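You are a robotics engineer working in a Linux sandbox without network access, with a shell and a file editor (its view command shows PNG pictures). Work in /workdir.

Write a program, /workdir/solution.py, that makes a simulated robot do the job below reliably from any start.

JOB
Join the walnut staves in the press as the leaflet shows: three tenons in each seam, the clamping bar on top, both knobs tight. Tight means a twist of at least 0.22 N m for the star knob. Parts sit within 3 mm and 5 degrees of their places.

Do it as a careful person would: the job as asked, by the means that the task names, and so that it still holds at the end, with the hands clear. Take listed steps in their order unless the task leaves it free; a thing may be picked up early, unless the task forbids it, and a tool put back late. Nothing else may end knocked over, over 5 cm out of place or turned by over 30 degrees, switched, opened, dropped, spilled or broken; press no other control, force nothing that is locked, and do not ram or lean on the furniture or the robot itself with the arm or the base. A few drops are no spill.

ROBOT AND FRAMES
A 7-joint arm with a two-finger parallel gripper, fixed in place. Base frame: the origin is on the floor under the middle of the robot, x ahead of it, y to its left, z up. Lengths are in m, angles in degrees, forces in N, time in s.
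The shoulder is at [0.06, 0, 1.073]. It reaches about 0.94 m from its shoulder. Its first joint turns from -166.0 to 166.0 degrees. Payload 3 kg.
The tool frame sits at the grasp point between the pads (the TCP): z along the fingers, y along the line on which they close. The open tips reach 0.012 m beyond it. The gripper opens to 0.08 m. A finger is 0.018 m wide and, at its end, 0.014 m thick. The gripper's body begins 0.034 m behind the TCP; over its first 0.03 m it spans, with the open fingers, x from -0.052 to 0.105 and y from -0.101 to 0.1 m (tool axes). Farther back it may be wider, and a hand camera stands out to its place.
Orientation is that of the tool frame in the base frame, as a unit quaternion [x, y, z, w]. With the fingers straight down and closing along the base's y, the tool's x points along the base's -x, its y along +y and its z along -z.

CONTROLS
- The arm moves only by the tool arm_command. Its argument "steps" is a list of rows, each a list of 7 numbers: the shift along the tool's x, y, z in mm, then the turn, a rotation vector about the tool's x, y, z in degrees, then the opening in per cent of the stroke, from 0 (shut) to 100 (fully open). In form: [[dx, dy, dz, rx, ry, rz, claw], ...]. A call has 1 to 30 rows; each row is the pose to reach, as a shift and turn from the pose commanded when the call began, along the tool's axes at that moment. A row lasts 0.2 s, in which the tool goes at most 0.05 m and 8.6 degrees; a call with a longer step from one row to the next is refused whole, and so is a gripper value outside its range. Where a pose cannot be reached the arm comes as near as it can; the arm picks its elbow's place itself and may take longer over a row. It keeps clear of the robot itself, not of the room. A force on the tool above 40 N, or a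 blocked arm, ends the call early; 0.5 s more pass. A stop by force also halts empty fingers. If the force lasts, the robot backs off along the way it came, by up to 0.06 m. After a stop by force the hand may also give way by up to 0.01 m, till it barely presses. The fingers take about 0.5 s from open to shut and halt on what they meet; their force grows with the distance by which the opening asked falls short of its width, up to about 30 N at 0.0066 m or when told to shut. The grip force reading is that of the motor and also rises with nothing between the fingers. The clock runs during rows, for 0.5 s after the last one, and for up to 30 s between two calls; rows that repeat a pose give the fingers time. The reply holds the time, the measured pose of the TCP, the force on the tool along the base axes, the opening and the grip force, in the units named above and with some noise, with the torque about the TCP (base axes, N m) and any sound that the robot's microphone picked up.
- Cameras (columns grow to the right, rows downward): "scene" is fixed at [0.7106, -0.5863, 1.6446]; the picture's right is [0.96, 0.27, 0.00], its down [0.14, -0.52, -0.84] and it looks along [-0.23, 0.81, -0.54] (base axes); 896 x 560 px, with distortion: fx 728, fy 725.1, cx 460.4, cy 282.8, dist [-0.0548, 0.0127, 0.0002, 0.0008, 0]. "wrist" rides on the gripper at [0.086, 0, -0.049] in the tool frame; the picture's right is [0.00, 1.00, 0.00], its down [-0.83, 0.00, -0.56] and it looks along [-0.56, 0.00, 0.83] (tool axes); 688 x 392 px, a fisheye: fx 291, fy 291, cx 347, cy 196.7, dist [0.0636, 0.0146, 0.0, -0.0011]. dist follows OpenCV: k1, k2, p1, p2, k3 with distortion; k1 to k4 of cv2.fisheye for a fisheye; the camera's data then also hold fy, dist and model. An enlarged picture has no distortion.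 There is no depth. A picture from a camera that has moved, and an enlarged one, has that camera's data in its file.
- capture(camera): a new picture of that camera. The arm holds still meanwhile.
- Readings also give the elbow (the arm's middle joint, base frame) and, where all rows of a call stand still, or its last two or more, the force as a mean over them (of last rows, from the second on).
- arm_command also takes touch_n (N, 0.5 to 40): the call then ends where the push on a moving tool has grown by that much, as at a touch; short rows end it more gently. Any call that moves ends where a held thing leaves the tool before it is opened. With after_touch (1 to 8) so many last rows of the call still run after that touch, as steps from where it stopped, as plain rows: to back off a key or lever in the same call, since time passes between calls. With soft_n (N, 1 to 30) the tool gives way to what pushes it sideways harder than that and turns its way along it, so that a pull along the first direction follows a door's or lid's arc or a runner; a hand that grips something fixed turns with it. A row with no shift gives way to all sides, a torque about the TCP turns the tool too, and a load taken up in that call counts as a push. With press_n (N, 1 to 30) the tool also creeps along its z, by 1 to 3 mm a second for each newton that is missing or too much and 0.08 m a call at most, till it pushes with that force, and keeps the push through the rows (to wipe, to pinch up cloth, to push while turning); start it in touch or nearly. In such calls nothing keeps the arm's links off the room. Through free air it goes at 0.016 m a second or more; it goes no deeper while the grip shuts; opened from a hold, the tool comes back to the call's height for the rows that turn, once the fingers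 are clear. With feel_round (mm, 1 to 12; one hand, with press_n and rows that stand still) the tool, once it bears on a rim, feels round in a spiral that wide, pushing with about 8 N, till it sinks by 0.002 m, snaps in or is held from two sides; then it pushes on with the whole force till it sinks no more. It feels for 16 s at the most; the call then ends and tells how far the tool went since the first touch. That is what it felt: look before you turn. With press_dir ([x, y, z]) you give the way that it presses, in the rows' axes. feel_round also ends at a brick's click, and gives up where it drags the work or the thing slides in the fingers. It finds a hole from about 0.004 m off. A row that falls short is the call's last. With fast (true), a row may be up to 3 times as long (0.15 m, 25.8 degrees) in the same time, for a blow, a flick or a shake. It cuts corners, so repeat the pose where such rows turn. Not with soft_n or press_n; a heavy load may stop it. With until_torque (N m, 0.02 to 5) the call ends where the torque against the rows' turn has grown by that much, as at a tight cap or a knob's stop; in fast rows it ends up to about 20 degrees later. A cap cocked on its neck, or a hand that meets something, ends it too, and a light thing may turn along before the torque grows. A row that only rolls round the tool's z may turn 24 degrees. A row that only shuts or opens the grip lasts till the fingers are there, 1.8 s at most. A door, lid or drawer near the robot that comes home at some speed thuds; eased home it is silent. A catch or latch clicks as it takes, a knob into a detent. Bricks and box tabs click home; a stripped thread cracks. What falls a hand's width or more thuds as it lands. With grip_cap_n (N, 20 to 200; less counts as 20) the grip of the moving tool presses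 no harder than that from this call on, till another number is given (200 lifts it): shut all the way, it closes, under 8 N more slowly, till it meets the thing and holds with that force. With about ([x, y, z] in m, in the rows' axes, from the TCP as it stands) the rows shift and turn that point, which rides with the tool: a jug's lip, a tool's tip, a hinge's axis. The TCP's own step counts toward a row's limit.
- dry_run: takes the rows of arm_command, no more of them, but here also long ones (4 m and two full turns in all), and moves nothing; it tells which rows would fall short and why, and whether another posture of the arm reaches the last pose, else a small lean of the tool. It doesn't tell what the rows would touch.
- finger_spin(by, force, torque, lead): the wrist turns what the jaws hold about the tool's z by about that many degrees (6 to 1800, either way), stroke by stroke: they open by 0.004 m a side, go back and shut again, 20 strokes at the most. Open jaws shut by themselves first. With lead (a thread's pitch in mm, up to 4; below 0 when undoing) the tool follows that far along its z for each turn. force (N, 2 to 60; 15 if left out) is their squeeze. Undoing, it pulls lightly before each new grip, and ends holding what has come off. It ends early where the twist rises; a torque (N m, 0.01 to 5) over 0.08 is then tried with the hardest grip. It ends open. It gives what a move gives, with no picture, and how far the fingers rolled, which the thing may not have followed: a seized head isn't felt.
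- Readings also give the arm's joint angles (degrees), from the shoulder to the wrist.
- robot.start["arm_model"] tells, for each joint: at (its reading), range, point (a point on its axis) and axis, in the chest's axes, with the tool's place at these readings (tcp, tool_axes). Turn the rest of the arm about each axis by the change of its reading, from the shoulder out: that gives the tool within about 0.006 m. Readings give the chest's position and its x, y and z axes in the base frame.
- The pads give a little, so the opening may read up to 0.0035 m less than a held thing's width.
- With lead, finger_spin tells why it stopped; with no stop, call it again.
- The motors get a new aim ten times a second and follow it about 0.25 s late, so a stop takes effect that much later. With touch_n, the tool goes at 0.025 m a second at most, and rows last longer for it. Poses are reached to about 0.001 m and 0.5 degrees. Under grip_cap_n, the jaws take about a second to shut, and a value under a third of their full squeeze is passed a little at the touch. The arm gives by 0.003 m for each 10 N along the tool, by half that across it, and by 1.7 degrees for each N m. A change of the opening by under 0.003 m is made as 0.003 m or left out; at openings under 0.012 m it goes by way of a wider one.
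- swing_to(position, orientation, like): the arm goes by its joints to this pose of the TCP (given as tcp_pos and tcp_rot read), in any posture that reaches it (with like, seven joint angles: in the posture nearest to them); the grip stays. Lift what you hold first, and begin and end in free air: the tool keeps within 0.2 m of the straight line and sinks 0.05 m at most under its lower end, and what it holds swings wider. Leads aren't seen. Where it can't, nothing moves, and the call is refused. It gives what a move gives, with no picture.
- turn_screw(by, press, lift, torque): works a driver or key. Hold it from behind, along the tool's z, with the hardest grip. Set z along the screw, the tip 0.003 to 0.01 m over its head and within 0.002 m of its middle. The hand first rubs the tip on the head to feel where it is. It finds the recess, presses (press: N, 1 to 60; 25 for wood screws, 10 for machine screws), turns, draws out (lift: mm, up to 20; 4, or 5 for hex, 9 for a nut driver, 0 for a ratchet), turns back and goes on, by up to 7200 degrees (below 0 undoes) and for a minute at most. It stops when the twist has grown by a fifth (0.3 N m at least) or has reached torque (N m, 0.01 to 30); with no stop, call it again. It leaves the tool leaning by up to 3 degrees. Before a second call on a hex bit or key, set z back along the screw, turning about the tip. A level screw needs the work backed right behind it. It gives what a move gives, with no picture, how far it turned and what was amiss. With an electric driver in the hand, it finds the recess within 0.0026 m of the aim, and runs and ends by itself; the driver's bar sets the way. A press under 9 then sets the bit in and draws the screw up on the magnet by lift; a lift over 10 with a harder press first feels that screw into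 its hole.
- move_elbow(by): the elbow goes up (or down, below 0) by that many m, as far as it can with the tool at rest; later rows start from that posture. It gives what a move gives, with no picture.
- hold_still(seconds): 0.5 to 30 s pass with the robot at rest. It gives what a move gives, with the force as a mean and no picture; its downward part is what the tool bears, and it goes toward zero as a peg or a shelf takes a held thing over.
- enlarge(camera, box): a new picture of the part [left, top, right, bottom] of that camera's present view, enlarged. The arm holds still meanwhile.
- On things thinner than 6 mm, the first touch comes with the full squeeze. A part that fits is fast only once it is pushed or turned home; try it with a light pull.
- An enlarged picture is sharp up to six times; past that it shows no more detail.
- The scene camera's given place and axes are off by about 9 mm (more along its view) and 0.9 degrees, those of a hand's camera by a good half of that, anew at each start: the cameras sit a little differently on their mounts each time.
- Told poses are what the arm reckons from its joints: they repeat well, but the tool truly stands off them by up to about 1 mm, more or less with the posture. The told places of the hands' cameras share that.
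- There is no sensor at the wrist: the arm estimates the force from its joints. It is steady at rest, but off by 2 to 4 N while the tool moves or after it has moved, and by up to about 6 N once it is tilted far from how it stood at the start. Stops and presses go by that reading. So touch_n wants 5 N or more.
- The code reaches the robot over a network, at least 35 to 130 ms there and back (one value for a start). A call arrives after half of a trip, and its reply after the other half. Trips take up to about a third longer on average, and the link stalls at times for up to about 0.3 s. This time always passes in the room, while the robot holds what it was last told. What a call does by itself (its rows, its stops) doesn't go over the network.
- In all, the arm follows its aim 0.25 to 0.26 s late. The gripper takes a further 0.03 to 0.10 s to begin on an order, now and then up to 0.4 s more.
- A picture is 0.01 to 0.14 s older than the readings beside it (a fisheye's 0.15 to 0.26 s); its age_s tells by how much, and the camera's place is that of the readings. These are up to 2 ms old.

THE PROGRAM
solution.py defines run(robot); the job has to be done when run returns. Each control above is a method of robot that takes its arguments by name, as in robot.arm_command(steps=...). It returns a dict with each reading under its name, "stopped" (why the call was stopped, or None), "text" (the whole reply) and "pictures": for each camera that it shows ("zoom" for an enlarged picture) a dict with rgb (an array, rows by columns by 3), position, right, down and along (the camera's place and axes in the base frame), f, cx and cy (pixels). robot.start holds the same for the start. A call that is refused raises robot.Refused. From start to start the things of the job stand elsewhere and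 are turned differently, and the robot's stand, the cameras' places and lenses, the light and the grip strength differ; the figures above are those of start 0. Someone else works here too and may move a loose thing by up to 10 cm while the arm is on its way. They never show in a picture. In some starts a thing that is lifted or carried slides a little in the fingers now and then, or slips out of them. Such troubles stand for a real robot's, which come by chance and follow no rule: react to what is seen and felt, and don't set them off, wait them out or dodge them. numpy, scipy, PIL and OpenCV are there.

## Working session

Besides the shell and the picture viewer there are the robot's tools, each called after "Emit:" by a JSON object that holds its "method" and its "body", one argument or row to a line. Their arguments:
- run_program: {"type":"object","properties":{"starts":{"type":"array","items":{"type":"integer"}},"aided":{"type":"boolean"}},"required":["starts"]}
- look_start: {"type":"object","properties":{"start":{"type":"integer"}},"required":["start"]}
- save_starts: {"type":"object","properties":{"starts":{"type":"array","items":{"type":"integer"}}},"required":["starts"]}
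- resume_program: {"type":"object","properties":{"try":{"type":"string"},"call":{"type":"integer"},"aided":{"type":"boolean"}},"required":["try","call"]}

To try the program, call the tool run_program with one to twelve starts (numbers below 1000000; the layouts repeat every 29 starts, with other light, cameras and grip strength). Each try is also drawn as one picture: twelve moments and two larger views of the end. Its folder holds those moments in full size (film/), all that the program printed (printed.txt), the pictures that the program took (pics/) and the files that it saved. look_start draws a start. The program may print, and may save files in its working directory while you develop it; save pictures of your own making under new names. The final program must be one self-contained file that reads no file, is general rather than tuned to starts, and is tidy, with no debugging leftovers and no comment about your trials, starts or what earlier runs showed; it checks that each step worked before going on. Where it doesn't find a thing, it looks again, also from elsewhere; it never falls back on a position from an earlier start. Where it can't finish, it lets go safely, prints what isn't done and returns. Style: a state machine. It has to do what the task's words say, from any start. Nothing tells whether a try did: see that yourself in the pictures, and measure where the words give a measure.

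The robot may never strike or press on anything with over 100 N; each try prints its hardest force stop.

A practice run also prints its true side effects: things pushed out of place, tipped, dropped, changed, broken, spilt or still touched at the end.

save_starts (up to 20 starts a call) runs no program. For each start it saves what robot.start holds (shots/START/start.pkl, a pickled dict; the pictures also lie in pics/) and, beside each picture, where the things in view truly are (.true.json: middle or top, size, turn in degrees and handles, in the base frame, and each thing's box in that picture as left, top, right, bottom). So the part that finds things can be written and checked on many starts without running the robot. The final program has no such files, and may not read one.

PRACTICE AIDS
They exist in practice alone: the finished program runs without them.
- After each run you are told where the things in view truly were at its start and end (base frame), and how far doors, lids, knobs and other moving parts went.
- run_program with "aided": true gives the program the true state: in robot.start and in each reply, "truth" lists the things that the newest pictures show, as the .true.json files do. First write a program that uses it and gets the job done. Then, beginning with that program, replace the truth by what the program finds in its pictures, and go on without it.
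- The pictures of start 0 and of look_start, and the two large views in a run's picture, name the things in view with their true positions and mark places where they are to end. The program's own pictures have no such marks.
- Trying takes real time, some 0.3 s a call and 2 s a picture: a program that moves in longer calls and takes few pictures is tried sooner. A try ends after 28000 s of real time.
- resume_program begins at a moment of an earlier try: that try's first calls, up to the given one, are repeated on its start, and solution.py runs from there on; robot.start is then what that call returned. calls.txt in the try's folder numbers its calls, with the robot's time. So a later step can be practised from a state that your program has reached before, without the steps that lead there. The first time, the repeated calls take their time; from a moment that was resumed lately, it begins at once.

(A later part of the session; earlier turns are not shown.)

```bash
cd /workdir; cat src/75_look.py src/30_vision.py
```

```text
# ---------------------------------------------------------------- looking about

VIEW_SLACK = (0.3 * MM,) * 3 + (0.03,) * 3


def find_press(arm, eyes):
    """Swings the hand round at a safe height till the wrist camera shows the press; gives it and that view."""
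    chain, shape = arm.chain, press_shape()
    first = chain.polar(arm.pose[:3, 3])[0]
    for distance, offset in itertools.product((0.64, 0.52), (0, -40, 40, -80, 80, -120, 120)):
        bearing = first + offset
        spot = upright(*chain.from_polar(bearing, distance, TABLE), bearing)
        station = eyes.facing(spot[:3, 3], 0.55, bearing + 180, 28 if distance > 0.6 else 16)
        if abs(bearing) > 150 or chain.solve(station) is None:
            continue
        arm.run_freely(chain.sweep(arm.pose, station, round_shoulder=True), rest=3)
        arm.set_elbow(0.0)
        view = eyes.shoot(box_points(spot, (0.35, 0.3, 0)))
        eyes.mount.grey = prevailing_grey([view])
        plan = Plan([view], maple, spot, (0.45, 0.6), [TABLE + PRESS_HEIGHT], 3 * MM)
        for pose in plan.rectangles(PRESS_LENGTH, PRESS_WIDTH, 3):
            press = Body(shape, pose)
            search(press, [view], (6 * MM, 6 * MM, 3 * MM, 0.2, 0.2, 1.5))
            refine({press: (press.pose.copy(), (20 * MM, 20 * MM, 5 * MM, 0.08, 0.08, 10.0))}, [view])
            share, count = agreement(press, [view], tolerance=1.5 * MM)
            if share > 0.7 and count > 0.3 * len(shape.point):
                press.pose = upright(*press.pose[:2, 3], TABLE + PRESS_HEIGHT, yaw_of(press.pose))
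                if apply(inverse(press.pose), chain.shoulder)[1] > 0:
                    press.pose = press.pose @ turn(z=180)
                return press, view
    raise Trouble("the press was not found")


class Lookout:
    """Takes the wrist camera to where it sees well, and keeps what is known of the bench up to date."""

    def __init__(self, arm, eyes, planner):
        self.arm, self.eyes, self.planner, self.bench = arm, eyes, planner, planner.bench

    def view_from(self, station, points):
        self.arm.travel(self.planner.route(self.arm, station))
        return self.eyes.shoot(points)

    def stations(self, target, distances, yaws, slants):
        """The tool poses with room about them, from which the wrist camera faces a target."""
        room = Room(self.arm.chain, self.bench.obstacles())
        for distance, yaw, slant in itertools.product(distances, yaws, slants):
            tool = self.eyes.facing(target, distance, yaw, slant)
            if room.admits([tool], Arm.FULL_OPENING, self.bench.held, gap=0.015):
                yield tool

    def outward(self, target, *offsets):
        """The hand's yaws at which the wrist camera looks away from the robot at a target, or aslant of that."""
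        return self.arm.chain.polar(target)[0] + 180 + np.array(offsets)

    def calibrate(self, far_view):
        """Finds the camera's true mount, and the press's pose, from pictures of the press."""
        press, eyes, chain, views = self.bench.press, self.eyes, self.arm.chain, [far_view]
        stations = [press.pose @ upright(0, 0, 0.35, yaw) @ FINGERS_DOWN for yaw in (0, 90, 180, 270)]
        for station in sorted((tool for tool in stations if chain.solve(tool) is not None), key=chain.roll):
            self.arm.travel(self.planner.route(self.arm, station))
            views += [eyes.shoot(box_points(press.pose @ shift(end * 0.11), (0.1, 0.055, 0.01))) for end in (1, -1)]
        views = [view for view in views if lock_on(view, press)]
        refine({press: (press.pose.copy(), (15 * MM, 15 * MM, 0.5 * MM, 0.05, 0.05, 2.0))}, views,
               reaches=(3 * MM, 1.5 * MM, 1 * MM, 0.6 * MM), mount=eyes.mount, slack=VIEW_SLACK)
        if sum(agreement(press, [view])[0] > 0.7 for view in views) < max(5, len(views) - 1):
            eyes.mount.error = np.eye(4)
            raise Trouble("the pictures of the press do not agree")

    def survey(self):
        """Checks all loose things against new pictures and finds those that are missing, from other sides if need be."""
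        bench, views = self.bench, []
        for back, aslant, slants in ((0.0, 0, (28, 20, 12, 36, 44)), (0.08, 45, (14, 22, 30, 40)), (-0.08, -45, (22, 14, 30, 40))):
            spots = [bench.press.pose @ shift(along, back, -PRESS_HEIGHT) for along in np.linspace(-0.42, 0.42, 5)]
            for spot in spots[::1 if bench.local(self.arm.pose)[0, 3] < 0 else -1]:
                yaws = self.outward(spot[:3, 3], aslant, aslant / 2, 0)
                for station in itertools.islice(self.stations(spot[:3, 3], (0.55, 0.65), yaws, slants), 1):
                    views.append(self.view_from(station, box_points(spot, (0.22, 0.25, 0.03))))
            self.eyes.mount.grey = prevailing_grey(views)
            self.find_leaflet(views)
            self.take_stock(views)
            for stave in [part for part in bench.loose if part.kind is MORTISED_STAVE]:
                self.identify(stave)
            bench.sort_outer_staves(views)
            if bench.rack:
                self.inspect_rack()
            for kind in bench.missing():
                if sum(count for other, count in bench.missing().items() if other.material is kind.material) < 3:
                    self.look_for_fallen(kind, views)
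            if not bench.missing():
                return

    def find_leaflet(self, views):
        """The leaflet leans at the back of the bench, where the hand has to keep clear of it."""
        bench, trials = self.bench, []
        if bench.leaflet and agreement(bench.leaflet, views, bench.in_view(bench.leaflet), tolerance=2 * MM)[0] > 0.5:
            return
        shape = leaflet_shape()
        for along in np.arange(-0.42, 0.43, 0.035):
            leaflet = Body(shape, bench.press.pose @ shift(along) @ LEAFLET_LINE)
            near = sorted(views, key=lambda view: -view.sees(apply(leaflet.pose, shape.point)).sum())[:2]
            search(leaflet, near, (12 * MM, 4 * MM, 7 * MM, 0.2, 1.5, 0.9))
            refine({leaflet: (leaflet.pose.copy(), (20 * MM,) * 3 + (1.0, 3.0, 3.0))}, near, reaches=(5 * MM, 3 * MM))
            trials.append((agreement(leaflet, near, tolerance=2 * MM)[0], leaflet))
        share, leaflet = max(trials, key=lambda trial: trial[0])
        bench.leaflet = leaflet if share > 0.5 else None

    def take_stock(self, views):
        bench = self.bench
        for part in [part for part in (*bench.loose, bench.rack) if part and part.kind is not TENON and not part.sightings]:
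            others = bench.in_view(part)
            in_sight = agreement(part, views, others)[1] > 0.2 * len(part.shape.point)
            if in_sight and fit_standing(part, views, others, doubt=2 * MM, tolerance=1 * MM) < GOOD_FIT:
                bench.forget(part)
        missing, area = bench.missing(), (bench.press.pose @ shift(0, 0.06), (0.62, 0.33))
        staves = sum(missing[kind] for kind in STAVES) - sum(part.kind is MORTISED_STAVE for part in bench.loose)
        found = find_parts(LAST_STAVE, staves, views, *area, bench.in_view())
        bench.loose += found
        for stave in found:
            if mortise_darkness(stave, views, bench.in_view(stave)) > 0.25:
                stave.become(MORTISED_STAVE)
                fit_standing(stave, views, bench.in_view(stave), doubt=2 * MM)
        if not bench.rack:
            bench.rack = next(iter(find_parts(RACK, 1, views, *area, bench.in_view())), None)
        for kind in (BAR, KNOB):
            bench.loose += find_parts(kind, missing[kind], views, *area, bench.in_view())

    def identify(self, stave):
        """Chalk ticks mark the edges that have mortises: an inner stave has them along its lower edge too."""
        middle, ratios = stave.middle()[:3, 3], []
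        blocks = [(thing.pose, thing.shape.solids) for thing in self.bench.things()]
        ticks = tick_points(stave, True)[:, 0, 20]
        yaws = [yaw_of(stave.pose) + side + aslant for aslant in (0, 30, -30, 55, -55) for side in (90, -90)]
        stations = list(self.stations(middle, (0.3, 0.4), yaws, (36, 24, 48)))
        stations.sort(key=lambda tool: behind_blocks((tool @ self.eyes.mount.pose)[:3, 3], ticks, blocks).sum())
        for _ in range(4):
            if not stations:
                break
            view = self.view_from(stations[0], stave.outline(0.005))
            stations = [tool for tool in stations if np.linalg.norm(tool[:3, 3] - stations[0][:3, 3]) > 0.1]
            if fit_standing(stave, [view], self.bench.in_view(stave), doubt=3 * MM) < GOOD_FIT:
                break
            ratios += tick_ratios(stave, view, self.bench.in_view(stave))
            if len(ratios) >= 2 and not 0.25 < np.median(ratios) < 0.55:
                stave.become(INNER_STAVE if np.median(ratios) > 0.4 else FIRST_STAVE)
                return
        self.bench.forget(stave)

    def inspect_rack(self):
        """Finds which way round the rack stands and which of its slots hold a tenon."""
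        bench, trials = self.bench, []
        middle = bench.rack.pose[:3, 3]
        stations = self.stations(middle, (0.26, 0.36, 0.46), self.outward(middle, 0, 40, -40), (18, 28, 8, 40))
        views = [self.view_from(station, bench.rack.outline(0.02)) for station in itertools.islice(stations, 1)]
        pose = bench.rack.pose
        bench.forget(bench.rack)
        for yaw in (0, 90):
            rack = Part(RACK, pose @ turn(z=yaw))
            tenons = [Part(TENON, rack.pose @ slot) for slot in RACK_SLOTS]
            trials.append((fit_standing(rack, views, bench.in_view() + tenons), rack))
        quality, rack = max(trials, key=lambda trial: trial[0])
        if quality > GOOD_FIT:
            tenons = [Part(TENON, rack.pose @ slot) for slot in RACK_SLOTS]
            bench.rack = rack
            bench.loose += tenons
            for tenon in tenons:
                others = bench.in_view(tenon)
                if (colour_share(tenon, views, others) < 0.6
                        or fit_standing(tenon, views, others, doubt=0.7 * MM, tolerance=0.4 * MM) < GOOD_FIT):
                    bench.forget(tenon)

    def look_for_fallen(self, kind, views):
        """Takes a close look at the largest patches of a part's colour that nothing known explains."""
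        bench, spots = self.bench, []
        for view in views:
            for outline in patches(view, kind.material, bench.lookalikes(kind))[:4]:
                spot = view.surface_at(outline.mean(axis=0), bench.things()) + SPOT_HEIGHT * UP
                area = cv2.contourArea(outline) / view.scale(spot) ** 2
                if bench.on_top(spot) and area > 0.4 * kind.length * kind.width:
                    spots.append((area, spot))
        spots = [spot for _, spot in sorted(spots, key=lambda pair: -pair[0])]
        for _ in range(3):
            if not spots or self.look_at(kind, spots[0]):
                return
            spots = [spot for spot in spots if np.linalg.norm(spot - spots[0]) > kind.shape.radius + 0.015]

    def look_at(self, kind, spot):
        """Looks for a part that lies in any way near a spot; tells whether it has been found."""
        bench, views = self.bench, self.close_views(kind, spot)
        part = len(views) == 2 and find_fallen(kind, spot, views, bench.lookalikes(kind), bench.in_view())
        if not part or bench.is_inside_press(part.middle()[:3, 3]):
            return False
        (bench.built if bench.has_dropped_home(part) else bench.loose).append(part)
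        return True

    def close_views(self, kind, spot):
        """Two views of all within a part's reach of a spot, as unhidden as may be and from well apart."""
        reach = kind.shape.radius + 0.015
        blocks = [(thing.pose, thing.shape.solids) for thing in self.bench.things()]
        about = box_points(shift(*spot), (reach / 3, reach / 3, 0.004))
        yaws = self.outward(spot, 0, 40, -40, 80, -80, 120, -120, 180)
        stations = list(self.stations(spot, reach + np.array([0.16, 0.28]), yaws, (30, 15)))
        eyes = [(tool @ self.eyes.mount.pose)[:3, 3] for tool in stations]
        cost = [behind_blocks(eye, about, blocks).mean() + np.linalg.norm(eye - spot) for eye in eyes]

        def pair_cost(pair):
            apart = np.linalg.norm(unit(eyes[pair[0]] - spot) - unit(eyes[pair[1]] - spot))
            return cost[pair[0]] + cost[pair[1]] - min(apart, 0.65)

        pair = min(itertools.combinations(range(len(stations)), 2), key=pair_cost, default=())
        height = min(spot[2] - TABLE, kind.length / 2)
        half = np.array([math.sqrt(reach ** 2 - height ** 2)] * 2 + [height + 0.035])
        return [self.view_from(stations[k], box_points(shift(*spot), half)) for k in pair]

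    def end_views(self, part, yaw):
        """Close views of both ends of a long part, if possible with the hand at the given yaw."""
        ends = [part.pose @ shift(side * (part.kind.length / 2 - 0.012)) for side in (1, -1)]
        views = []
        for end in sorted(ends, key=lambda end: np.linalg.norm((end - self.arm.pose)[:3, 3])):
            stations = self.stations(end[:3, 3], (0.22, 0.3, 0.4), yaw + np.array([0, 90, -90, 180]), (22, 34, 10))
            views += [self.view_from(station, box_points(end, (0.04, 0.035, 0.02))) for station in itertools.islice(stations, 1)]
        return views

    def measure_ends(self, part):
        """Finds where a built part that has no marks on its top lies along its length."""
        trial, views = Part(part.kind, part.pose), self.end_views(part, heading_of(self.arm.pose))
        if views and fit_standing(trial, views, self.bench.in_view(part), doubt=1.5 * MM) > SURE_FIT:
            part.pose = part.pose @ shift((inverse(part.pose) @ trial.pose)[0, 3])

    def confirm(self, part, views):
        """Measures a loose part from close above it, with any other views. Tells whether it is still about where it was."""
        bench, before = self.bench, part.pose.copy()
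        views, others = [*views, self.eyes.shoot(part.outline(0.012))], bench.in_view(part)
        if part.sightings:
            fit_freely(part, [*part.sightings, *views], others)
            confirmed = agreement(part, views, others, tolerance=1.2 * MM)[0] > GOOD_FIT
        else:
            confirmed = fit_standing(part, views, others, doubt=3 * MM) > SURE_FIT
        if not confirmed:
            part.pose = before
            return False
        if bench.in_rack(part):
            for other in [bench.rack, *(other for other in bench.loose if other is not part and bench.in_rack(other))]:
                other.pose = shift(*(part.pose[:2, 3] - before[:2, 3])) @ other.pose
        return True

    def measure_load(self, *more_points):
        """Measures how the held part lies between the fingers; gives the view, which also holds the other points."""
        part = self.bench.held
        outline = part.outline(0.004)
        outline[:, 0] = np.clip(outline[:, 0], -0.04, 0.075)
        view = self.eyes.shoot(np.vstack([apply(self.arm.pose, outline), *more_points]))
< truncated lines 253-292 >
...ial[0])
        if quality > GOOD_FIT:
            knob.pose = pose
        return quality > GOOD_FIT
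# ---------------------------------------------------------------- pictures and edge fitting

PIXEL_MIDDLE = 0.5
CONTRAST_AXES = np.array([[0.33, 0.34, 0.33], [2.0, -2.0, 0.0], [0.6, 0.6, -1.2]], np.float32)
EDGE_CONTRAST = 0.035
SAMPLE_SHARE = 0.2


class Lens:
    """A camera's projection, as told in a picture's data."""

    def __init__(self, picture):
        self.focal = np.array([picture["f"], picture.get("fy", picture["f"])], float)
        self.centre = np.array([picture["cx"], picture["cy"]], float)
        self.fisheye = picture["dist"] if picture.get("model") == "fisheye" else None
        self.size = np.array(picture["rgb"].shape[1::-1], float)

    def project(self, points):
        """Pixels of points in the camera's frame; what is behind the camera lands far outside."""
        depth = points[..., 2:]
        flat = points[..., :2] / np.maximum(depth, 1e-4)
        if self.fisheye is not None:
            radius = np.maximum(np.linalg.norm(flat, axis=-1, keepdims=True), 1e-9)
            angle = np.arctan(radius)
            flat = flat / radius * angle * np.polyval([*self.fisheye[3::-1], 1], angle ** 2)
        return np.where(depth > 0.005, flat * self.focal + self.centre - PIXEL_MIDDLE, -1e4)

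    def inside(self, pixels, margin=0.0):
        return np.all((pixels >= margin) & (pixels <= self.size - 1 - margin), axis=-1)


class Mount:
    """The wrist camera's told place in the tool frame, how it truly sits relative to that, and its colour cast."""

    SPREAD = (5 * MM,) * 3 + (0.6,) * 3

    def __init__(self, in_tool):
        self.in_tool, self.error, self.grey = in_tool, np.eye(4), np.zeros(2)

    @property
    def pose(self):
        return self.in_tool @ self.error


def told_pose(picture):
    pose = shift(*picture["position"])
    pose[:3, :3] = Rotation.from_matrix(np.column_stack([picture[k] for k in ("right", "down", "along")])).as_matrix()
    return pose


class View:
    """A picture of the wrist camera, with the camera's pose and the opening of the fingers that hide part of it."""

    def __init__(self, picture, mount, tool, opening):
        self.rgb, self.lens = picture["rgb"], Lens(picture)
        self.mount, self.opening = mount, opening
        tool = tool.copy()
        tool[:3, :3] = told_pose(picture)[:3, :3] @ mount.in_tool[:3, :3].T
        self.told, self.slack = tool @ mount.in_tool, np.eye(4)
        self.images = {}

    @property
    def pose(self):
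        return self.told @ self.slack @ self.mount.error

    def pixels(self, points):
        return self.lens.project(apply(inverse(self.pose), points))

    def scale(self, point):
        """Pixels to the metre at a point."""
        return self.lens.focal[0] / apply(inverse(self.pose), point)[2]

    def surface_at(self, pixel, bodies):
        """Where a pixel's line of sight meets one of the bodies or the bench."""
        ray = self.pose[:3, :3] @ np.r_[(pixel + PIXEL_MIDDLE - self.lens.centre) / self.lens.focal, 1]
        points = self.pose[:3, 3] + np.arange(0.1, 1.2, 0.003)[:, None] * ray
        blocks = [(body.pose, body.shape.solids) for body in bodies]
        return points[np.argmax(behind_blocks(self.pose[:3, 3], points, blocks) | (points[:, 2] < TABLE))]

    def in_camera(self, body):
        """The body's pose in the camera's frame."""
        return inverse(self.mount.pose if body.held else self.pose) @ body.pose

    def sees(self, points, bodies=()):
        """Which points of the base frame are in the picture and not hidden."""
        points = apply(inverse(self.pose), points)
        seen = self.lens.inside(self.lens.project(points), 2)
        seen[seen] = ~self.hidden(points[seen], bodies)
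        return seen

    def contrast_image(self, blur):
        """Brightness and two colour differences, all as logarithms, so that light and cast matter little."""
        if blur not in self.images:
            smooth = cv2.GaussianBlur(self.rgb.astype(np.float32), (0, 0), blur)
            self.images[blur] = cv2.transform(np.log(smooth + 40), CONTRAST_AXES)
        return self.images[blur]

    def hidden(self, points, bodies):
        """Which points, given in the camera's frame, lie behind one of the bodies or the fingers."""
        blocks = [(self.in_camera(body), body.shape.solids) for body in bodies]
        return behind_blocks(np.zeros(3), points, [*blocks, (inverse(self.mount.pose), hand_blocks(self.opening))])


def behind_blocks(eye, points, blocks):
    """Which points an eye cannot see for the blocks: pairs of a pose and boxes in its frame."""
    hidden = np.zeros(len(points), bool)
    for pose, solids in blocks:
        back = inverse(pose)
        hidden |= segments_hit(apply(back, eye), apply(back, points), solids)
    return hidden


def segments_hit(origin, ends, solids):
    """Which of the lines from the origin to the ends pass through one of the boxes (low, high)."""
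    way = ends - origin
    rate = 1 / np.where(np.abs(way) < 1e-9, 1e-9, way).T
    enter, leave = 0.0, 1.0
    for axis in range(3):
        first, second = (np.outer(solids[:, side, axis] - origin[axis], rate[axis]) for side in (0, 1))
        enter, leave = np.maximum(enter, np.minimum(first, second)), np.minimum(leave, np.maximum(first, second))
    return np.any(enter < leave, axis=0)


def sample(image, pixels):
    """Bilinear samples of an image at an array of pixels with two leading axes."""
    return cv2.remap(image, np.clip(pixels, -1e4, 1e4).astype(np.float32), None, cv2.INTER_LINEAR,
                     borderMode=cv2.BORDER_REPLICATE)


class Body:
    """A shape at a pose: in the base frame or, while it is held, in the tool frame."""

    def __init__(self, shape, pose, held=False):
        self.shape, self.pose, self.held = shape, pose, held


class EdgeScan:
    """The contrast across every visible edge sample of a body in one undistorted view."""

    STEPS = 16

    def __init__(self, view, body, others, reach):
        self.view, self.body = view, body
        pose = view.in_camera(body)
        self.index, local = body.shape.facing(inverse(pose)[:3, 3])
        points = apply(pose, local)
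        pixels = view.lens.project(points)
        ahead = view.lens.project(points + 1e-4 * body.shape.tangent[self.index] @ pose[:3, :3].T) - pixels
        scale = view.lens.focal[0] / np.maximum(points[:, 2], 0.005)
        keep = view.lens.inside(pixels, 4) & (np.linalg.norm(ahead, axis=1) > 0.2e-4 * scale)
        keep[keep] = ~view.hidden(points[keep], [body, *others])
        self.index, self.count = self.index[keep], int(keep.sum())
        if not self.count:
            return
        local, points, pixels, along, self.scale = local[keep], points[keep], pixels[keep], unit(ahead[keep]), scale[keep]
        across = along[:, ::-1] * [1, -1]
        self.weight = body.shape.weight[self.index]
        self.step = np.clip(reach * self.scale / self.STEPS, 0.5, 6.0)
        self.measure(pixels, along, across)
        slope = np.column_stack([across, -np.sum(across * points[:, :2], axis=1) / points[:, 2]]) * self.scale[:, None]
        in_body = slope @ pose[:3, :3]
        self.by_body = np.hstack([in_body, np.radians(np.cross(local, in_body))])
        self.by_camera = -np.hstack([slope, np.radians(np.cross(points, slope))])

    def measure(self, pixels, along, across):
        step = float(np.median(self.step))
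        image = self.view.contrast_image(0.7 if step < 1 else 1.2 if step < 2.2 else 2.4)
        offsets = np.arange(-self.STEPS - 2, self.STEPS + 3) * self.step[:, None]
        line = pixels[:, None] + offsets[..., None] * across[:, None]
        stride = max(1.2, step) * along[:, None]
        profile = sum(sample(image, line + k * stride) for k in (-1, 0, 1)) / 3
        change = np.linalg.norm(profile[:, 2:] - profile[:, :-2], axis=2)
        if step < 1:
            change *= (1 / step) ** 0.5
        self.change = change
        middle = change[:, 1:-1]
        self.peak = (middle >= change[:, :-2]) & (middle > change[:, 2:])
        self.strength = middle ** 2 / (middle ** 2 + EDGE_CONTRAST ** 2)

    def response(self, moves):
        """How well the edges match after each of the given twists of the body."""
        ridge = cv2.GaussianBlur(np.where(self.peak, self.strength, 0).astype(np.float32), (5, 1), 1.0)
        column = np.rint(self.by_body @ moves.T / self.step[:, None]).astype(int) + self.STEPS
        found = np.take_along_axis(ridge, np.clip(column, 0, 2 * self.STEPS), axis=1)
        return self.weight @ np.where((column >= 0) & (column <= 2 * self.STEPS), found, 0)

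    def nearest(self, expected, width):
        """The offset (pixels) and strength of the likeliest edge near the expected offsets."""
        offsets = np.arange(-self.STEPS, self.STEPS + 1) * self.step[:, None]
        merit = self.peak * self.strength * np.exp(-0.5 * ((offsets - expected[:, None]) / width[:, None]) ** 2)
        rows, best = np.arange(self.count), np.argmax(merit, axis=1)
        before, here, after = (self.change[rows, best + k] for k in (0, 1, 2))
        fine = np.clip(0.5 * (before - after) / np.minimum(before - 2 * here + after, -1e-9), -0.5, 0.5)
        return offsets[rows, best] + fine * self.step, self.strength[rows, best] * (merit[rows, best] > 1e-6)

    def noise(self):
        return np.hypot(np.maximum(0.6, 0.5 * self.step), 0.08 * MM * self.scale)

    def matched(self, tolerance):
        """Which samples have a clear edge within the tolerance (or a pixel)."""
        width = np.maximum(1.0, tolerance * self.scale)
        offset, strength = self.nearest(np.zeros(self.count), width)
        return (np.abs(offset) < width) & (strength > 0.3)


def scan_all(bodies, views, others, reach):
    scans = [EdgeScan(view, body, [b for b in (*bodies, *others) if b is not body], reach)
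             for view in views for body in bodies]
    return [scan for scan in scans if scan.count]


def search(body, views, spread, others=()):
    """Moves the body to where its edges match best within about twice the spread (a twist)."""
    spread = np.array(spread, float)
    reach = 2.2 * (spread[:3].max() + math.radians(spread[3:].max()) * body.shape.radius)
    scans = scan_all([body], views, others, reach)
    if not scans:
        return
    dice = np.random.default_rng(0)
    seeds = np.zeros((1, 6))
    for size, count in ((1.0, 2400), (0.3, 900), (0.1, 600), (0.04, 300)):
        moves = np.vstack([seeds, seeds[dice.integers(len(seeds), size=count)] + dice.normal(size=(count, 6)) * spread * size])
        merit = sum(scan.response(moves) for scan in scans)
        merit = merit * (1 - 0.01 * np.sum((moves / np.maximum(spread, 1e-9)) ** 2, axis=1))
        seeds = moves[np.argsort(-merit)[:max(1, int(30 * size))]]
    body.pose = body.pose @ from_twist(seeds[0])


def refine(priors, views, others=(), reaches=(2 * MM, 1 * MM, 0.6 * MM), mount=None, slack=None):
    """Least-squares fit of bodies to the edges in the views.

    priors maps each body to (expected pose, spread). With a mount, that is fitted too; with a slack
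    (a spread), so is each view's own error.
    """
    bodies = list(priors)
    unknowns = [(body, "pose", *priors[body]) for body in bodies]
    if mount:
        unknowns.append((mount, "error", np.eye(4), Mount.SPREAD))
    if slack is not None:
        unknowns += [(view, "slack", np.eye(4), slack) for view in views]
    place = {id(owner): slice(6 * k, 6 * k + 6) for k, (owner, *_) in enumerate(unknowns)}
    stiffness = np.concatenate([np.array(spread, float) for *_, spread in unknowns]) ** -2.0
    for reach in reaches:
        scans = scan_all(bodies, views, others, reach)
        slopes = []
        for scan in scans:
            slope = np.zeros((scan.count, len(stiffness)))
            slope[:, place[id(scan.body)]] = scan.by_body
            for owner in (scan.view.mount, None if scan.body.held else scan.view):
                if id(owner) in place:
                    slope[:, place[id(owner)]] = scan.by_camera
            slopes.append(slope)
        off = np.concatenate([twist_of(inverse(expected) @ getattr(owner, name)) for owner, name, expected, _ in unknowns])
        move = np.zeros(len(stiffness))
        for share in (0.5, 0.35, 0.25, 0.15, 0.1):
            normal, pull = np.diag(stiffness), -stiffness * off
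            for scan, slope in zip(scans, slopes):
                noise = scan.noise()
                width = np.maximum(share * reach * scan.scale, 1.5 * noise)
                offset, strength = scan.nearest(slope @ move, width)
                weight = SAMPLE_SHARE * scan.weight * strength / noise ** 2 / (1 + ((offset - slope @ move) / width) ** 2) ** 2
                normal = normal + slope.T @ (weight[:, None] * slope)
                pull = pull + slope.T @ (weight * offset)
            move = np.linalg.solve(normal, pull)
        for owner, name, *_ in unknowns:
            setattr(owner, name, getattr(owner, name) @ from_twist(move[place[id(owner)]]))


def agreement(body, views, others=(), tags=None, tolerance=0.35 * MM):
    """The share of the body's visible edge samples (of some tags, if given) that the views confirm, and their number."""
    good = total = count = 0
    for scan in scan_all([body], views, others, 1.5 * MM):
        weight = scan.weight * (True if tags is None else np.isin(body.shape.tag[scan.index], tags))
        good, total, count = good + weight @ scan.matched(tolerance), total + weight.sum(), count + np.count_nonzero(weight)
    return good / max(total, 1e-9), count


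def evidence(body, view, tolerance=0.15 * MM):
    """The body's visible edge samples that lie exactly on strong edges of a view count for it, the others against it."""
    total = 0.0
    for scan in scan_all([body], [view], (), 1 * MM):
        width = np.maximum(0.7, tolerance * scan.scale)
        offset, strength = scan.nearest(np.zeros(scan.count), width)
        total += scan.weight @ (strength * np.exp(-0.5 * (offset / width) ** 2) - 0.4) / math.sqrt(scan.weight.sum())
    return total


def lock_on(view, body):
    """Gives the view the slack with which the body appears where the picture shows it; tells whether that has worked."""
    trials = []
    for start in itertools.product((0, 12 * MM, -12 * MM), repeat=3):
        seen = Body(body.shape, body.pose @ shift(*start))
        search(seen, [view], (9 * MM, 9 * MM, 6 * MM, 0.4, 0.4, 0.8))
        refine({seen: (seen.pose.copy(), [10 * MM] * 3 + [0.7, 0.7, 2.0])}, [view], reaches=(3 * MM, 1.5 * MM))
        trials.append((agreement(seen, [view], tolerance=0.7 * MM)[0], seen.pose))
        if trials[-1][0] > 0.95:
            break
    share, pose = max(trials, key=lambda trial: trial[0])
    view.slack = inverse(view.told) @ body.pose @ inverse(pose) @ view.pose @ inverse(view.mount.error)
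    return share > 0.8
```

```bash
cd /workdir; sed -n 245,300p src/75_look.py; cat src/80_job.py
```

```text
        return True

    def measure_load(self, *more_points):
        """Measures how the held part lies between the fingers; gives the view, which also holds the other points."""
        part = self.bench.held
        outline = part.outline(0.004)
        outline[:, 0] = np.clip(outline[:, 0], -0.04, 0.075)
        view = self.eyes.shoot(np.vstack([apply(self.arm.pose, outline), *more_points]))
        fit_in_hand(part, view)
        return view

    def measure_built(self, part, seat):
        """Measures a part that has been set in the press, from another side if need be; tells whether it is seated.

        One that is seen to stand higher keeps that pose, with the view as its sighting.
        """
        others, prior = self.bench.in_view(part), (3 * MM, 3 * MM, 1.5 * MM, 0.5, 0.5, 1.0)
        stations = self.stations(seat[:3, 3], (0.25, 0.35), self.outward(seat[:3, 3], 0, 45, -45), (22, 34, 44))
        points = Part(part.kind, raised(seat, 0.005)).outline(0.008)
        for station in itertools.chain([None], itertools.islice(stations, 2)):
            view = self.eyes.shoot(points) if station is None else self.view_from(station, points)
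            trials = []
            for height in np.linspace(0, SEAT_DEPTH[part.kind], 1 if station is None else 5):
                part.pose = raised(seat, height)
                search(part, [view], (1 * MM,) * 3 + (0.3,) * 3, others)
                refine({part: (part.pose.copy(), prior)}, [view], others)
                trials.append((quality_of(part, [view], others), part.pose))
            quality, part.pose = max(trials, key=lambda trial: trial[0])
            if quality > GOOD_FIT and colour_share(part, [view], others) > 0.2:
                if np.all(np.abs(twist_of(inverse(seat) @ part.pose)) < (6 * MM, 3 * MM, 4.5 * MM, 4, 4, 4)):
                    part.sightings = ()
                    return True
                part.sightings, seen = [view], part.pose
            part.pose = seat
        if part.sightings:
            part.pose = seen
        return not part.sightings and colour_share(part, [view], others) > 0.7

    def measure_knob(self, knob, place):
        """Measures the height and the turn of a knob on its rod; tells whether it is there."""
        others, trials = self.bench.in_view(knob), []
        view = self.eyes.shoot(knob.outline(0.008))
        for yaw in (0, 20, 40):
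            trial = Part(KNOB, upright(*(self.bench.press.pose @ place)[:2, 3], knob.pose[2, 3], yaw_of(knob.pose) + yaw))
            search(trial, [view], (0.7 * MM, 0.7 * MM, 1.5 * MM, 0, 0, 6.0), others)
            refine({trial: (trial.pose.copy(), (1 * MM, 1 * MM, 3 * MM, 0.1, 0.1, 20.0))}, [view], others)
            trials.append((quality_of(trial, [view], others), trial.pose))
        quality, pose = max(trials, key=lambda trial: trial[0])
        if quality > GOOD_FIT:
            knob.pose = pose
        return quality > GOOD_FIT
# ---------------------------------------------------------------- the job

SEAT_PUSH, DRAG_PUSH = 15.0, 6.0
ENTERED, SEATED, TRUE_ENOUGH = 4 * MM, 2.5 * MM, 1.8 * MM
SAFE_HEIGHT = 1.08
THREAD_PITCH, KNOB_PLAY = 1.25 * MM, 1.8 * MM
SPIN_TWIST, ENOUGH_TWIST, AMPLE_TWIST = 0.3, 0.33, 0.45
MOST_MISSES, MOST_DEAD_ENDS, MOST_TROUBLES, MOST_STATES = 3, 3, 30, 500


class Job:
    """The state machine. Each state is a method that does one thing, checks it and returns the next state."""

    def __init__(self, robot):
        self.robot = robot
        self.arm = Arm(robot)
        self.eyes = Eyes(robot, self.arm)
        self.bench = self.planner = self.lookout = self.errand = self.seat_pose = None
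        self.troubles = self.misses = self.dead_ends = 0
        self.tight = False

    def run(self, state):
        ways_out = {self.give_up: self.retire, self.retire: None}
        for count in itertools.count():
            spent = count > MOST_STATES or self.troubles > MOST_TROUBLES or self.dead_ends >= MOST_DEAD_ENDS
            if spent and state not in ways_out:
                state = self.give_up
            try:
                state = state()
            except Exception as trouble:
                print(f"Trouble in state {state.__name__}: {trouble}")
                self.troubles += 1
                state = ways_out.get(state, self.recover)
            if state is None:
                return self.report()

    def go(self, goal, swivel=0.0):
        self.arm.travel(self.planner.route(self.arm, goal, swivel))

    # ------------------------------------------------------------ finding things

    def calibrate(self):
        press, view = find_press(self.arm, self.eyes)
        planner = Planner(self.arm.chain, Bench(press, self.arm.chain.shoulder))
        lookout = Lookout(self.arm, self.eyes, planner)
        lookout.calibrate(view)
        self.bench, self.planner, self.lookout = planner.bench, planner, lookout
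        return self.survey

    def survey(self):
        self.lookout.survey()
        return self.choose

    def choose(self):
        self.bench.shunned.clear()
        if self.bench.knob_play() > 2 * KNOB_PLAY:
            return self.run_down
        if len(self.bench.built) == len(STEPS):
            return self.tighten
        self.errand = self.planner.next_errand()
        if not self.errand:
            self.dead_ends += 1
            kind = STEPS[len(self.bench.built)][0]
            parts = [part for part in self.bench.loose if part.kind is kind]
            for part in parts:
                self.bench.forget(part)
            raise Trouble(f"no {kind.name} is " + ("within the hand's reach" if parts else "to be found"))
        self.dead_ends = 0
        return self.approach

    # ------------------------------------------------------------ taking a part

    def approach(self):
        part, grip = self.errand.part, self.errand.grip
        above = grip.way_up(part.pose)[-1]
        self.arm.opening = grip.opening
        plain = part.kind in PLAIN and self.errand.way == SEAT
        views = self.lookout.end_views(part, heading_of(above)) if plain else []
        self.go(above, self.errand.swivel)
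        if not self.lookout.confirm(part, views):
            return self.look_again
        return self.grasp if self.planner.still_takes(self.errand) else self.choose

    def look_again(self):
        """The part is not as it was thought to be: it may lie there in some other way."""
        part = self.errand.part
        self.bench.forget(part)
        self.troubles += 1
        return self.choose if self.lookout.look_at(part.kind, part.middle()[:3, 3]) else self.survey

    def grasp(self):
        arm, part, grip = self.arm, self.errand.part, self.errand.grip
        tool, _, over, *_ = grip.way_up(part.pose)
        self.planner.failed.append(tool)
        if (arm.feel_down(over, tool, grip.feel) if grip.feel else arm.touch(over, tool)) > 2.5 * MM:
            raise Trouble(f"something is in the way of the grip on the {part.kind.name}")
        if grip.feel:
            arm.move(raised(arm.pose, 1 * MM))
        arm.set_opening(0.0, rows=3)
        if not grip.holds(arm.width):
            arm.set_opening(grip.opening)
            self.bench.forget(part)
            raise Trouble(f"the fingers missed the {part.kind.name}")
        self.planner.failed.pop()
        self.bench.take(part, arm.pose @ inverse(grip.lean))
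        self.misses = 0
        return {SLIDE: self.slide, DRAG: self.drag}.get(self.errand.way, self.lift)

    def check_grip(self):
        if not self.errand.grip.holds(self.arm.width):
            raise Trouble(f"the {self.bench.held.kind.name} has left the fingers")

    def lift(self):
        self.arm.move(raised(self.arm.pose, 0.03), rest=2, stride=0.015)
        return self.check_load

    def check_load(self):
        self.check_grip()
        self.lookout.measure_load()
        return self.carry

    def carry(self):
        """Takes the part to its seat or its new place. One that will not seat is set down, to be taken afresh."""
        errand = self.errand
        if self.misses >= MOST_MISSES and errand.way == SEAT:
            errand.way, errand.goal = CARRY, None
        self.arm.travel(self.planner.delivery(errand, self.arm))
        self.seat_pose = errand.goal
        self.check_grip()
        return self.aim if errand.way == SEAT else self.set_down

    # ------------------------------------------------------------ moving a part on the bench

    def slide(self):
        tool = self.errand.goal @ inverse(self.bench.held.pose)
        self.arm.touch(raised(self.arm.pose, SLIDE_LIFT), raised(tool, SLIDE_LIFT), tool, force=12.0)
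        self.let_go(self.bench.loose)
        return self.choose

    def drag(self):
        arm, part = self.arm, self.bench.held
        self.bench.held = None
        goal = shift(*(self.errand.goal - arm.pose @ part.pose)[:2, 3]) @ arm.pose
        arm.press(DRAG_PUSH, -UP)
        arm.follow(straight(arm.pose, at_height(goal, arm.pose[2, 3]), 0.006), press_n=DRAG_PUSH, press_dir=arm.own(-UP))
        arm.move(raised(arm.pose, LOOK_HEIGHT[part.kind]), stride=0.03)
        return self.survey

    def set_down(self):
        part = self.bench.held
        self.lookout.measure_load()
        tool = self.errand.goal @ inverse(part.pose)
        if self.arm.feel_down(raised(tool, 0.03), tool, 4 * MM) > 4 * MM:
            self.bench.shunned.append(Body(part.shape, self.errand.goal))
            raise Trouble(f"the place for the {part.kind.name} is not free")
        self.let_go(self.bench.loose)
        return self.check_stance if self.errand.way == TURN or lean_of(self.errand.goal) > 5 else self.choose

    def check_stance(self):
        """A tenon, or a long part on its end, is measured for the next grip. Any other turned part is found afresh."""
        part = self.errand.part
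        if part.kind is TENON or part.kind.is_long and abs(part.pose[2, 0]) > 0.9:
            part.sightings = self.lookout.close_views(part.kind, part.middle()[:3, 3])
            if part.sightings and self.lookout.confirm(part, []):
                return self.choose
        self.bench.forget(part)
        return self.survey

    def let_go(self, among):
        """Opens the fingers and draws the hand up to where it sees the part."""
        arm, part = self.arm, self.bench.held
        self.bench.put(arm.pose, among)
        arm.set_opening(arm.width + 0.014, rows=3)
        arm.move(raised(arm.pose, clear_height(part.kind, part.pose)), rest=3, stride=0.03)

    # ------------------------------------------------------------ seating a part

    def aim(self):
        """Measures the part in the hand, and its seat if the same picture shows that."""
        arm, bench, part = self.arm, self.bench, self.bench.held
        seat = bench.local(self.errand.goal)
        support, place = (bench.press, np.eye(4)) if part.kind in (BAR, KNOB) else bench.support()
        if part.kind is TENON:
            view = self.lookout.measure_load(box_points(self.errand.goal @ shift(z=-TENON_OUT), (0.05, 0.02, 0.005)))
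            support = Body(support.shape, support.pose.copy())
            refine({support: (support.pose.copy(), (1 * MM, 1 * MM, 0.5 * MM, 0.1, 0.1, 0.2))}, [view],
                   bench.in_view(bench.support()[0]))
        elif part.kind is KNOB:
            views, tool = [], arm.pose
            for roll in (90, 0):
                arm.roll(twist_of(inverse(arm.pose) @ tool @ turn(z=roll))[5], rest=3)
                views.append(self.lookout.measure_load(box_points(self.errand.goal @ shift(z=-0.025), (0.012, 0.012, 0.015))))
            support = Body(support.shape, support.pose.copy())
            refine({support: (support.pose.copy(), (2 * MM, 2 * MM, 1 * MM, 0.01, 0.01, 0.01))}, views, [part])
        else:
            self.lookout.measure_load()
            seat = shift(-np.clip(bench.local(support.pose)[0, 3], -0.5 * MM, 0.5 * MM)) @ seat
        if abs(wrap(yaw_of(bench.local(support.pose)))) > 90:
            place = place @ turn(z=180)
        self.seat_pose = support.pose @ inverse(place) @ seat
        return self.seat

    def seat(self):
        """A plain part may have slid along the fingers unseen, so it is tried a little to either side as well."""
        arm, part = self.arm, self.bench.held
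        tool, depth = self.seat_pose @ inverse(part.pose), SEAT_DEPTH[part.kind]
        room = Room(arm.chain, self.bench.obstacles(), leeway=LEEWAY)
        if not room.admits(column_over(tool, depth), arm.width, gap=-2 * MM, swivel=arm.swivel):
            self.misses += 1
            return self.carry
        arm.move(raised(tool, depth + HOVER), rest=3)
        for along in (0, 3, -3, 6, -6, 9, -9) if part.kind in PLAIN else (0,):
            self.lower(shift(*along * MM * self.seat_pose[:3, 0]) @ tool)
            if arm.pose[2, 3] < tool[2, 3] + depth - ENTERED:
                break
        if arm.pose[2, 3] > tool[2, 3] + SEATED and part.kind not in PLAIN:
            arm.press(10.0, -UP, feel_round=3)
            self.check_grip()
        if arm.pose[2, 3] > tool[2, 3] + (2 * SEATED if part.kind is TENON else SEATED):
            raise Trouble(f"the {part.kind.name} does not go down into its seat")
        if part.kind is KNOB:
            return self.start_knob
        self.let_go(self.bench.built)
        return self.check_seat

    def lower(self, tool):
        """Lowers the held part from just above its seat and presses it home."""
        arm, kind = self.arm, self.bench.held.kind
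        above = raised(tool, SEAT_DEPTH[kind] + 0.5 * HOVER)
        if arm.pose[2, 3] < above[2, 3]:
            arm.move(at_height(arm.pose, above[2, 3]), stride=0.01)
        arm.touch(above, raised(tool, -3 * MM))
        self.check_grip()
        if arm.pose[2, 3] > tool[2, 3] + SEATED / 2:
            arm.press(6.0 if kind is KNOB else SEAT_PUSH, -UP, rows=12)
            self.check_grip()

    def check_seat(self):
        """Staves with mortises are known by what is measured here, the other parts by their seats.

        Before the panel grows higher, the bench is looked over for things that have been moved.
        """
        bench, part = self.bench, self.bench.built[-1]
        if not self.lookout.measure_built(part, self.seat_pose):
            bench.built.pop()
            bench.loose += [part] if part.sightings else []
            raise Trouble(f"the {part.kind.name} does not sit in its place")
        if part.kind not in (FIRST_STAVE, INNER_STAVE):
            part.pose = self.seat_pose
        if part.kind is LAST_STAVE:
            self.lookout.measure_ends(part)
        if part.kind in STAVES and abs(bench.local(part.pose)[0, 3]) > TRUE_ENOUGH and self.misses < MOST_MISSES:
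            return self.true_up
        return self.survey if STEPS[len(bench.built)][0] in STAVES else self.choose

    def true_up(self):
        """Takes hold of a seated stave again, and shifts it along the press to its place."""
        arm, bench, stave = self.arm, self.bench, self.bench.built[-1]
        self.misses += 1
        tool, back = stave.pose @ self.errand.grip.hold, shift(*-bench.local(stave.pose)[0, 3] * bench.press.pose[:3, 0])
        swivel = Room(arm.chain, bench.obstacles(stave), leeway=LEEWAY).swivel_for([tool], arm.width, gap=-2 * MM)
        if swivel is not None:
            self.go(raised(tool, LOOK_HEIGHT[stave.kind]), swivel)
            if arm.touch(raised(tool, 0.04), tool) < 2.5 * MM:
                opening = arm.opening
                arm.set_opening(0.0, rows=3)
                arm.touch(back @ arm.pose, force=15.0)
                arm.set_opening(opening, rows=3)
                self.seat_pose = back @ stave.pose
            arm.move(raised(arm.pose, LOOK_HEIGHT[stave.kind]), rest=3, stride=0.03)
        return self.check_seat

    # ------------------------------------------------------------ the knobs

    def start_knob(self):
        """Turns a knob on to its thread, about the rod's axis, and tries it with a light pull."""
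        arm, hold = self.arm, inverse(self.seat_pose) @ self.arm.pose
        arm.follow(paced(lambda share: self.seat_pose @ turn(z=-120 * share) @ hold, STRIDE))
        self.check_grip()
        tool = arm.pose
        if arm.touch(raised(tool, 6 * MM), force=7.0) < 2 * MM:
            raise Trouble("the knob has not taken the thread")
        arm.move(tool)
        self.let_go(self.bench.built)
        return self.run_down

    def run_down(self):
        """Spins the newest knob down till it has little play left. One that is tight alone would tilt the bar."""
        bench, knob = self.bench, self.bench.built[-1]
        self.reach_knob(knob)
        height = self.arm.pose[2, 3]
        self.spin(360 * (bench.knob_play() - KNOB_PLAY) / THREAD_PITCH)
        knob.pose = raised(knob.pose, self.arm.pose[2, 3] - height)
        self.leave_knob()
        if not self.lookout.measure_knob(knob, bench.local(knob.pose)) or bench.knob_play() > 2 * KNOB_PLAY:
            raise Trouble("the knob does not run down")
        return self.choose

    def spin(self, angle):
        """Spins the knob by an angle, in strokes clear of the wrist's stop. Tells whether it got too tight for that."""
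        arm = self.arm
        for _ in range(4):
            if angle > 30:
                arm.set_opening(KNOB_CLEAR)
                arm.roll(60 * round((SPIN_ROLL - arm.joints[6]) / 60))
                reply = self.robot.finger_spin(by=min(angle, 1080), force=20, torque=SPIN_TWIST, lead=THREAD_PITCH / MM)
                arm.note(reply)
                angle = 0 if "twist" in str(arm.stopped) else angle - reply["fingers rolled"]
        return bool(arm.stopped)

    def leave_knob(self):
        self.arm.set_opening(KNOB_CLEAR)
        self.arm.move(raised(self.arm.pose, LOOK_HEIGHT[KNOB]), rest=3, stride=0.03)

    def check_knob(self):
        bench, knob = self.bench, self.bench.built[-1]
        if not self.lookout.measure_knob(knob, STEPS[len(bench.built) - 1][1]):
            bench.built.pop()
            raise Trouble("the knob is not on its rod")
        return self.choose

    def reach_knob(self, knob):
        """Brings the open fingers round a knob on its rod, square to two pairs of its lobes."""
        self.arm.opening = KNOB_CLEAR
        tool, swivel = self.planner.spin_grip(knob)
        self.go(raised(tool, LOOK_HEIGHT[KNOB]), swivel)
        if not self.lookout.measure_knob(knob, self.bench.local(knob.pose)):
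            raise Trouble("the knob cannot be made out on its rod")
        tool, swivel = self.planner.spin_grip(knob)
        if self.arm.touch(raised(tool, 0.03), tool) > 2.5 * MM:
            raise Trouble("something is in the way of the knob")

    def tighten(self):
        """Spins both knobs on, till their twist rises."""
        for knob in self.bench.built[:BAR_STEP:-1]:
            self.reach_knob(knob)
            rose = self.spin(3240)
            self.leave_knob()
            if not rose:
                raise Trouble("the knob does not get tight")
        return self.prove

    def prove(self):
        """Gives each knob a last slow bit of a turn, and reads the twist that this takes."""
        arm = self.arm
        for knob in self.bench.built[BAR_STEP + 1:]:
            self.reach_knob(knob)
            unloaded = np.mean([arm.twist_after(angle) for angle in (-2, -2, 2, 2)])
            arm.set_opening(0.0, rows=3)
            twists = []
            while len(twists) < 14 and not (len(twists) > 2 and np.median(twists[-3:]) > AMPLE_TWIST):
                twists.append(arm.twist_after(2.0) - unloaded)
            self.leave_knob()
            if np.median(sorted(twists)[-5:]) < ENOUGH_TWIST:
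                self.troubles += 1
                return self.tighten
        self.tight = True
        return self.retire

    # ------------------------------------------------------------ troubles and the end

    def recover(self):
        """Draws the hand out of whatever happened, and goes on with the part or looks at the bench anew."""
        arm, bench = self.arm, self.bench
        if not bench:
            return self.calibrate
        part = bench.held
        if part and self.errand.grip.holds(arm.width):
            self.misses += 1
            if arm.pose[2, 3] < SAFE_HEIGHT:
                arm.touch(raised(arm.pose, SEAT_DEPTH[part.kind] + 2 * HOVER), force=15.0)
            return self.check_load
        if part and self.errand.way == SEAT and self.is_in_seat(arm.pose @ part.pose):
            self.let_go(bench.built)
            part.pose = self.seat_pose = self.errand.goal
            return self.check_knob if part.kind is KNOB else self.check_seat
        bench.held = None
        arm.set_opening(max(arm.opening, arm.width + 0.01))
        if arm.pose[2, 3] < SAFE_HEIGHT:
            arm.touch(raised(arm.pose, 0.05), force=15.0)
        arm.unwind()
        return self.survey

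    def is_in_seat(self, pose):
        """Whether a part at a pose has come so far into its seat that it is guided by it."""
        offset = (pose - self.errand.goal)[:3, 3]
        return np.linalg.norm(offset[:2]) < 0.01 and offset[2] < SEAT_DEPTH[self.errand.part.kind]

    def give_up(self):
        """Sets down what the hand holds, on a free place if the hand can get to one."""
        if self.bench and self.bench.held:
            self.misses = MOST_MISSES
            try:
                self.carry()
            finally:
                self.arm.touch(at_height(self.arm.pose, TABLE), force=6.0)
                self.let_go(self.bench.loose)
        return self.retire if self.bench else None

    def retire(self):
        """Takes the hand clear of the work."""
        chain = self.arm.chain
        bearing = chain.polar(self.bench.press.pose[:3, 3])[0]
        self.go(upright(*chain.from_polar(bearing, 0.38, 1.17), bearing + 180) @ FINGERS_DOWN)
        return None

    def report(self):
        left = [kind.name for kind, _ in STEPS[len(self.bench.built) if self.bench else 0:]]
        if left:
            print("Not fitted:", ", ".join(left))
        print("The panel is joined and both knobs are tight." if self.tight else "The knobs are not tight.")


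def run(robot):
    job = Job(robot)
    job.run(job.calibrate)
```

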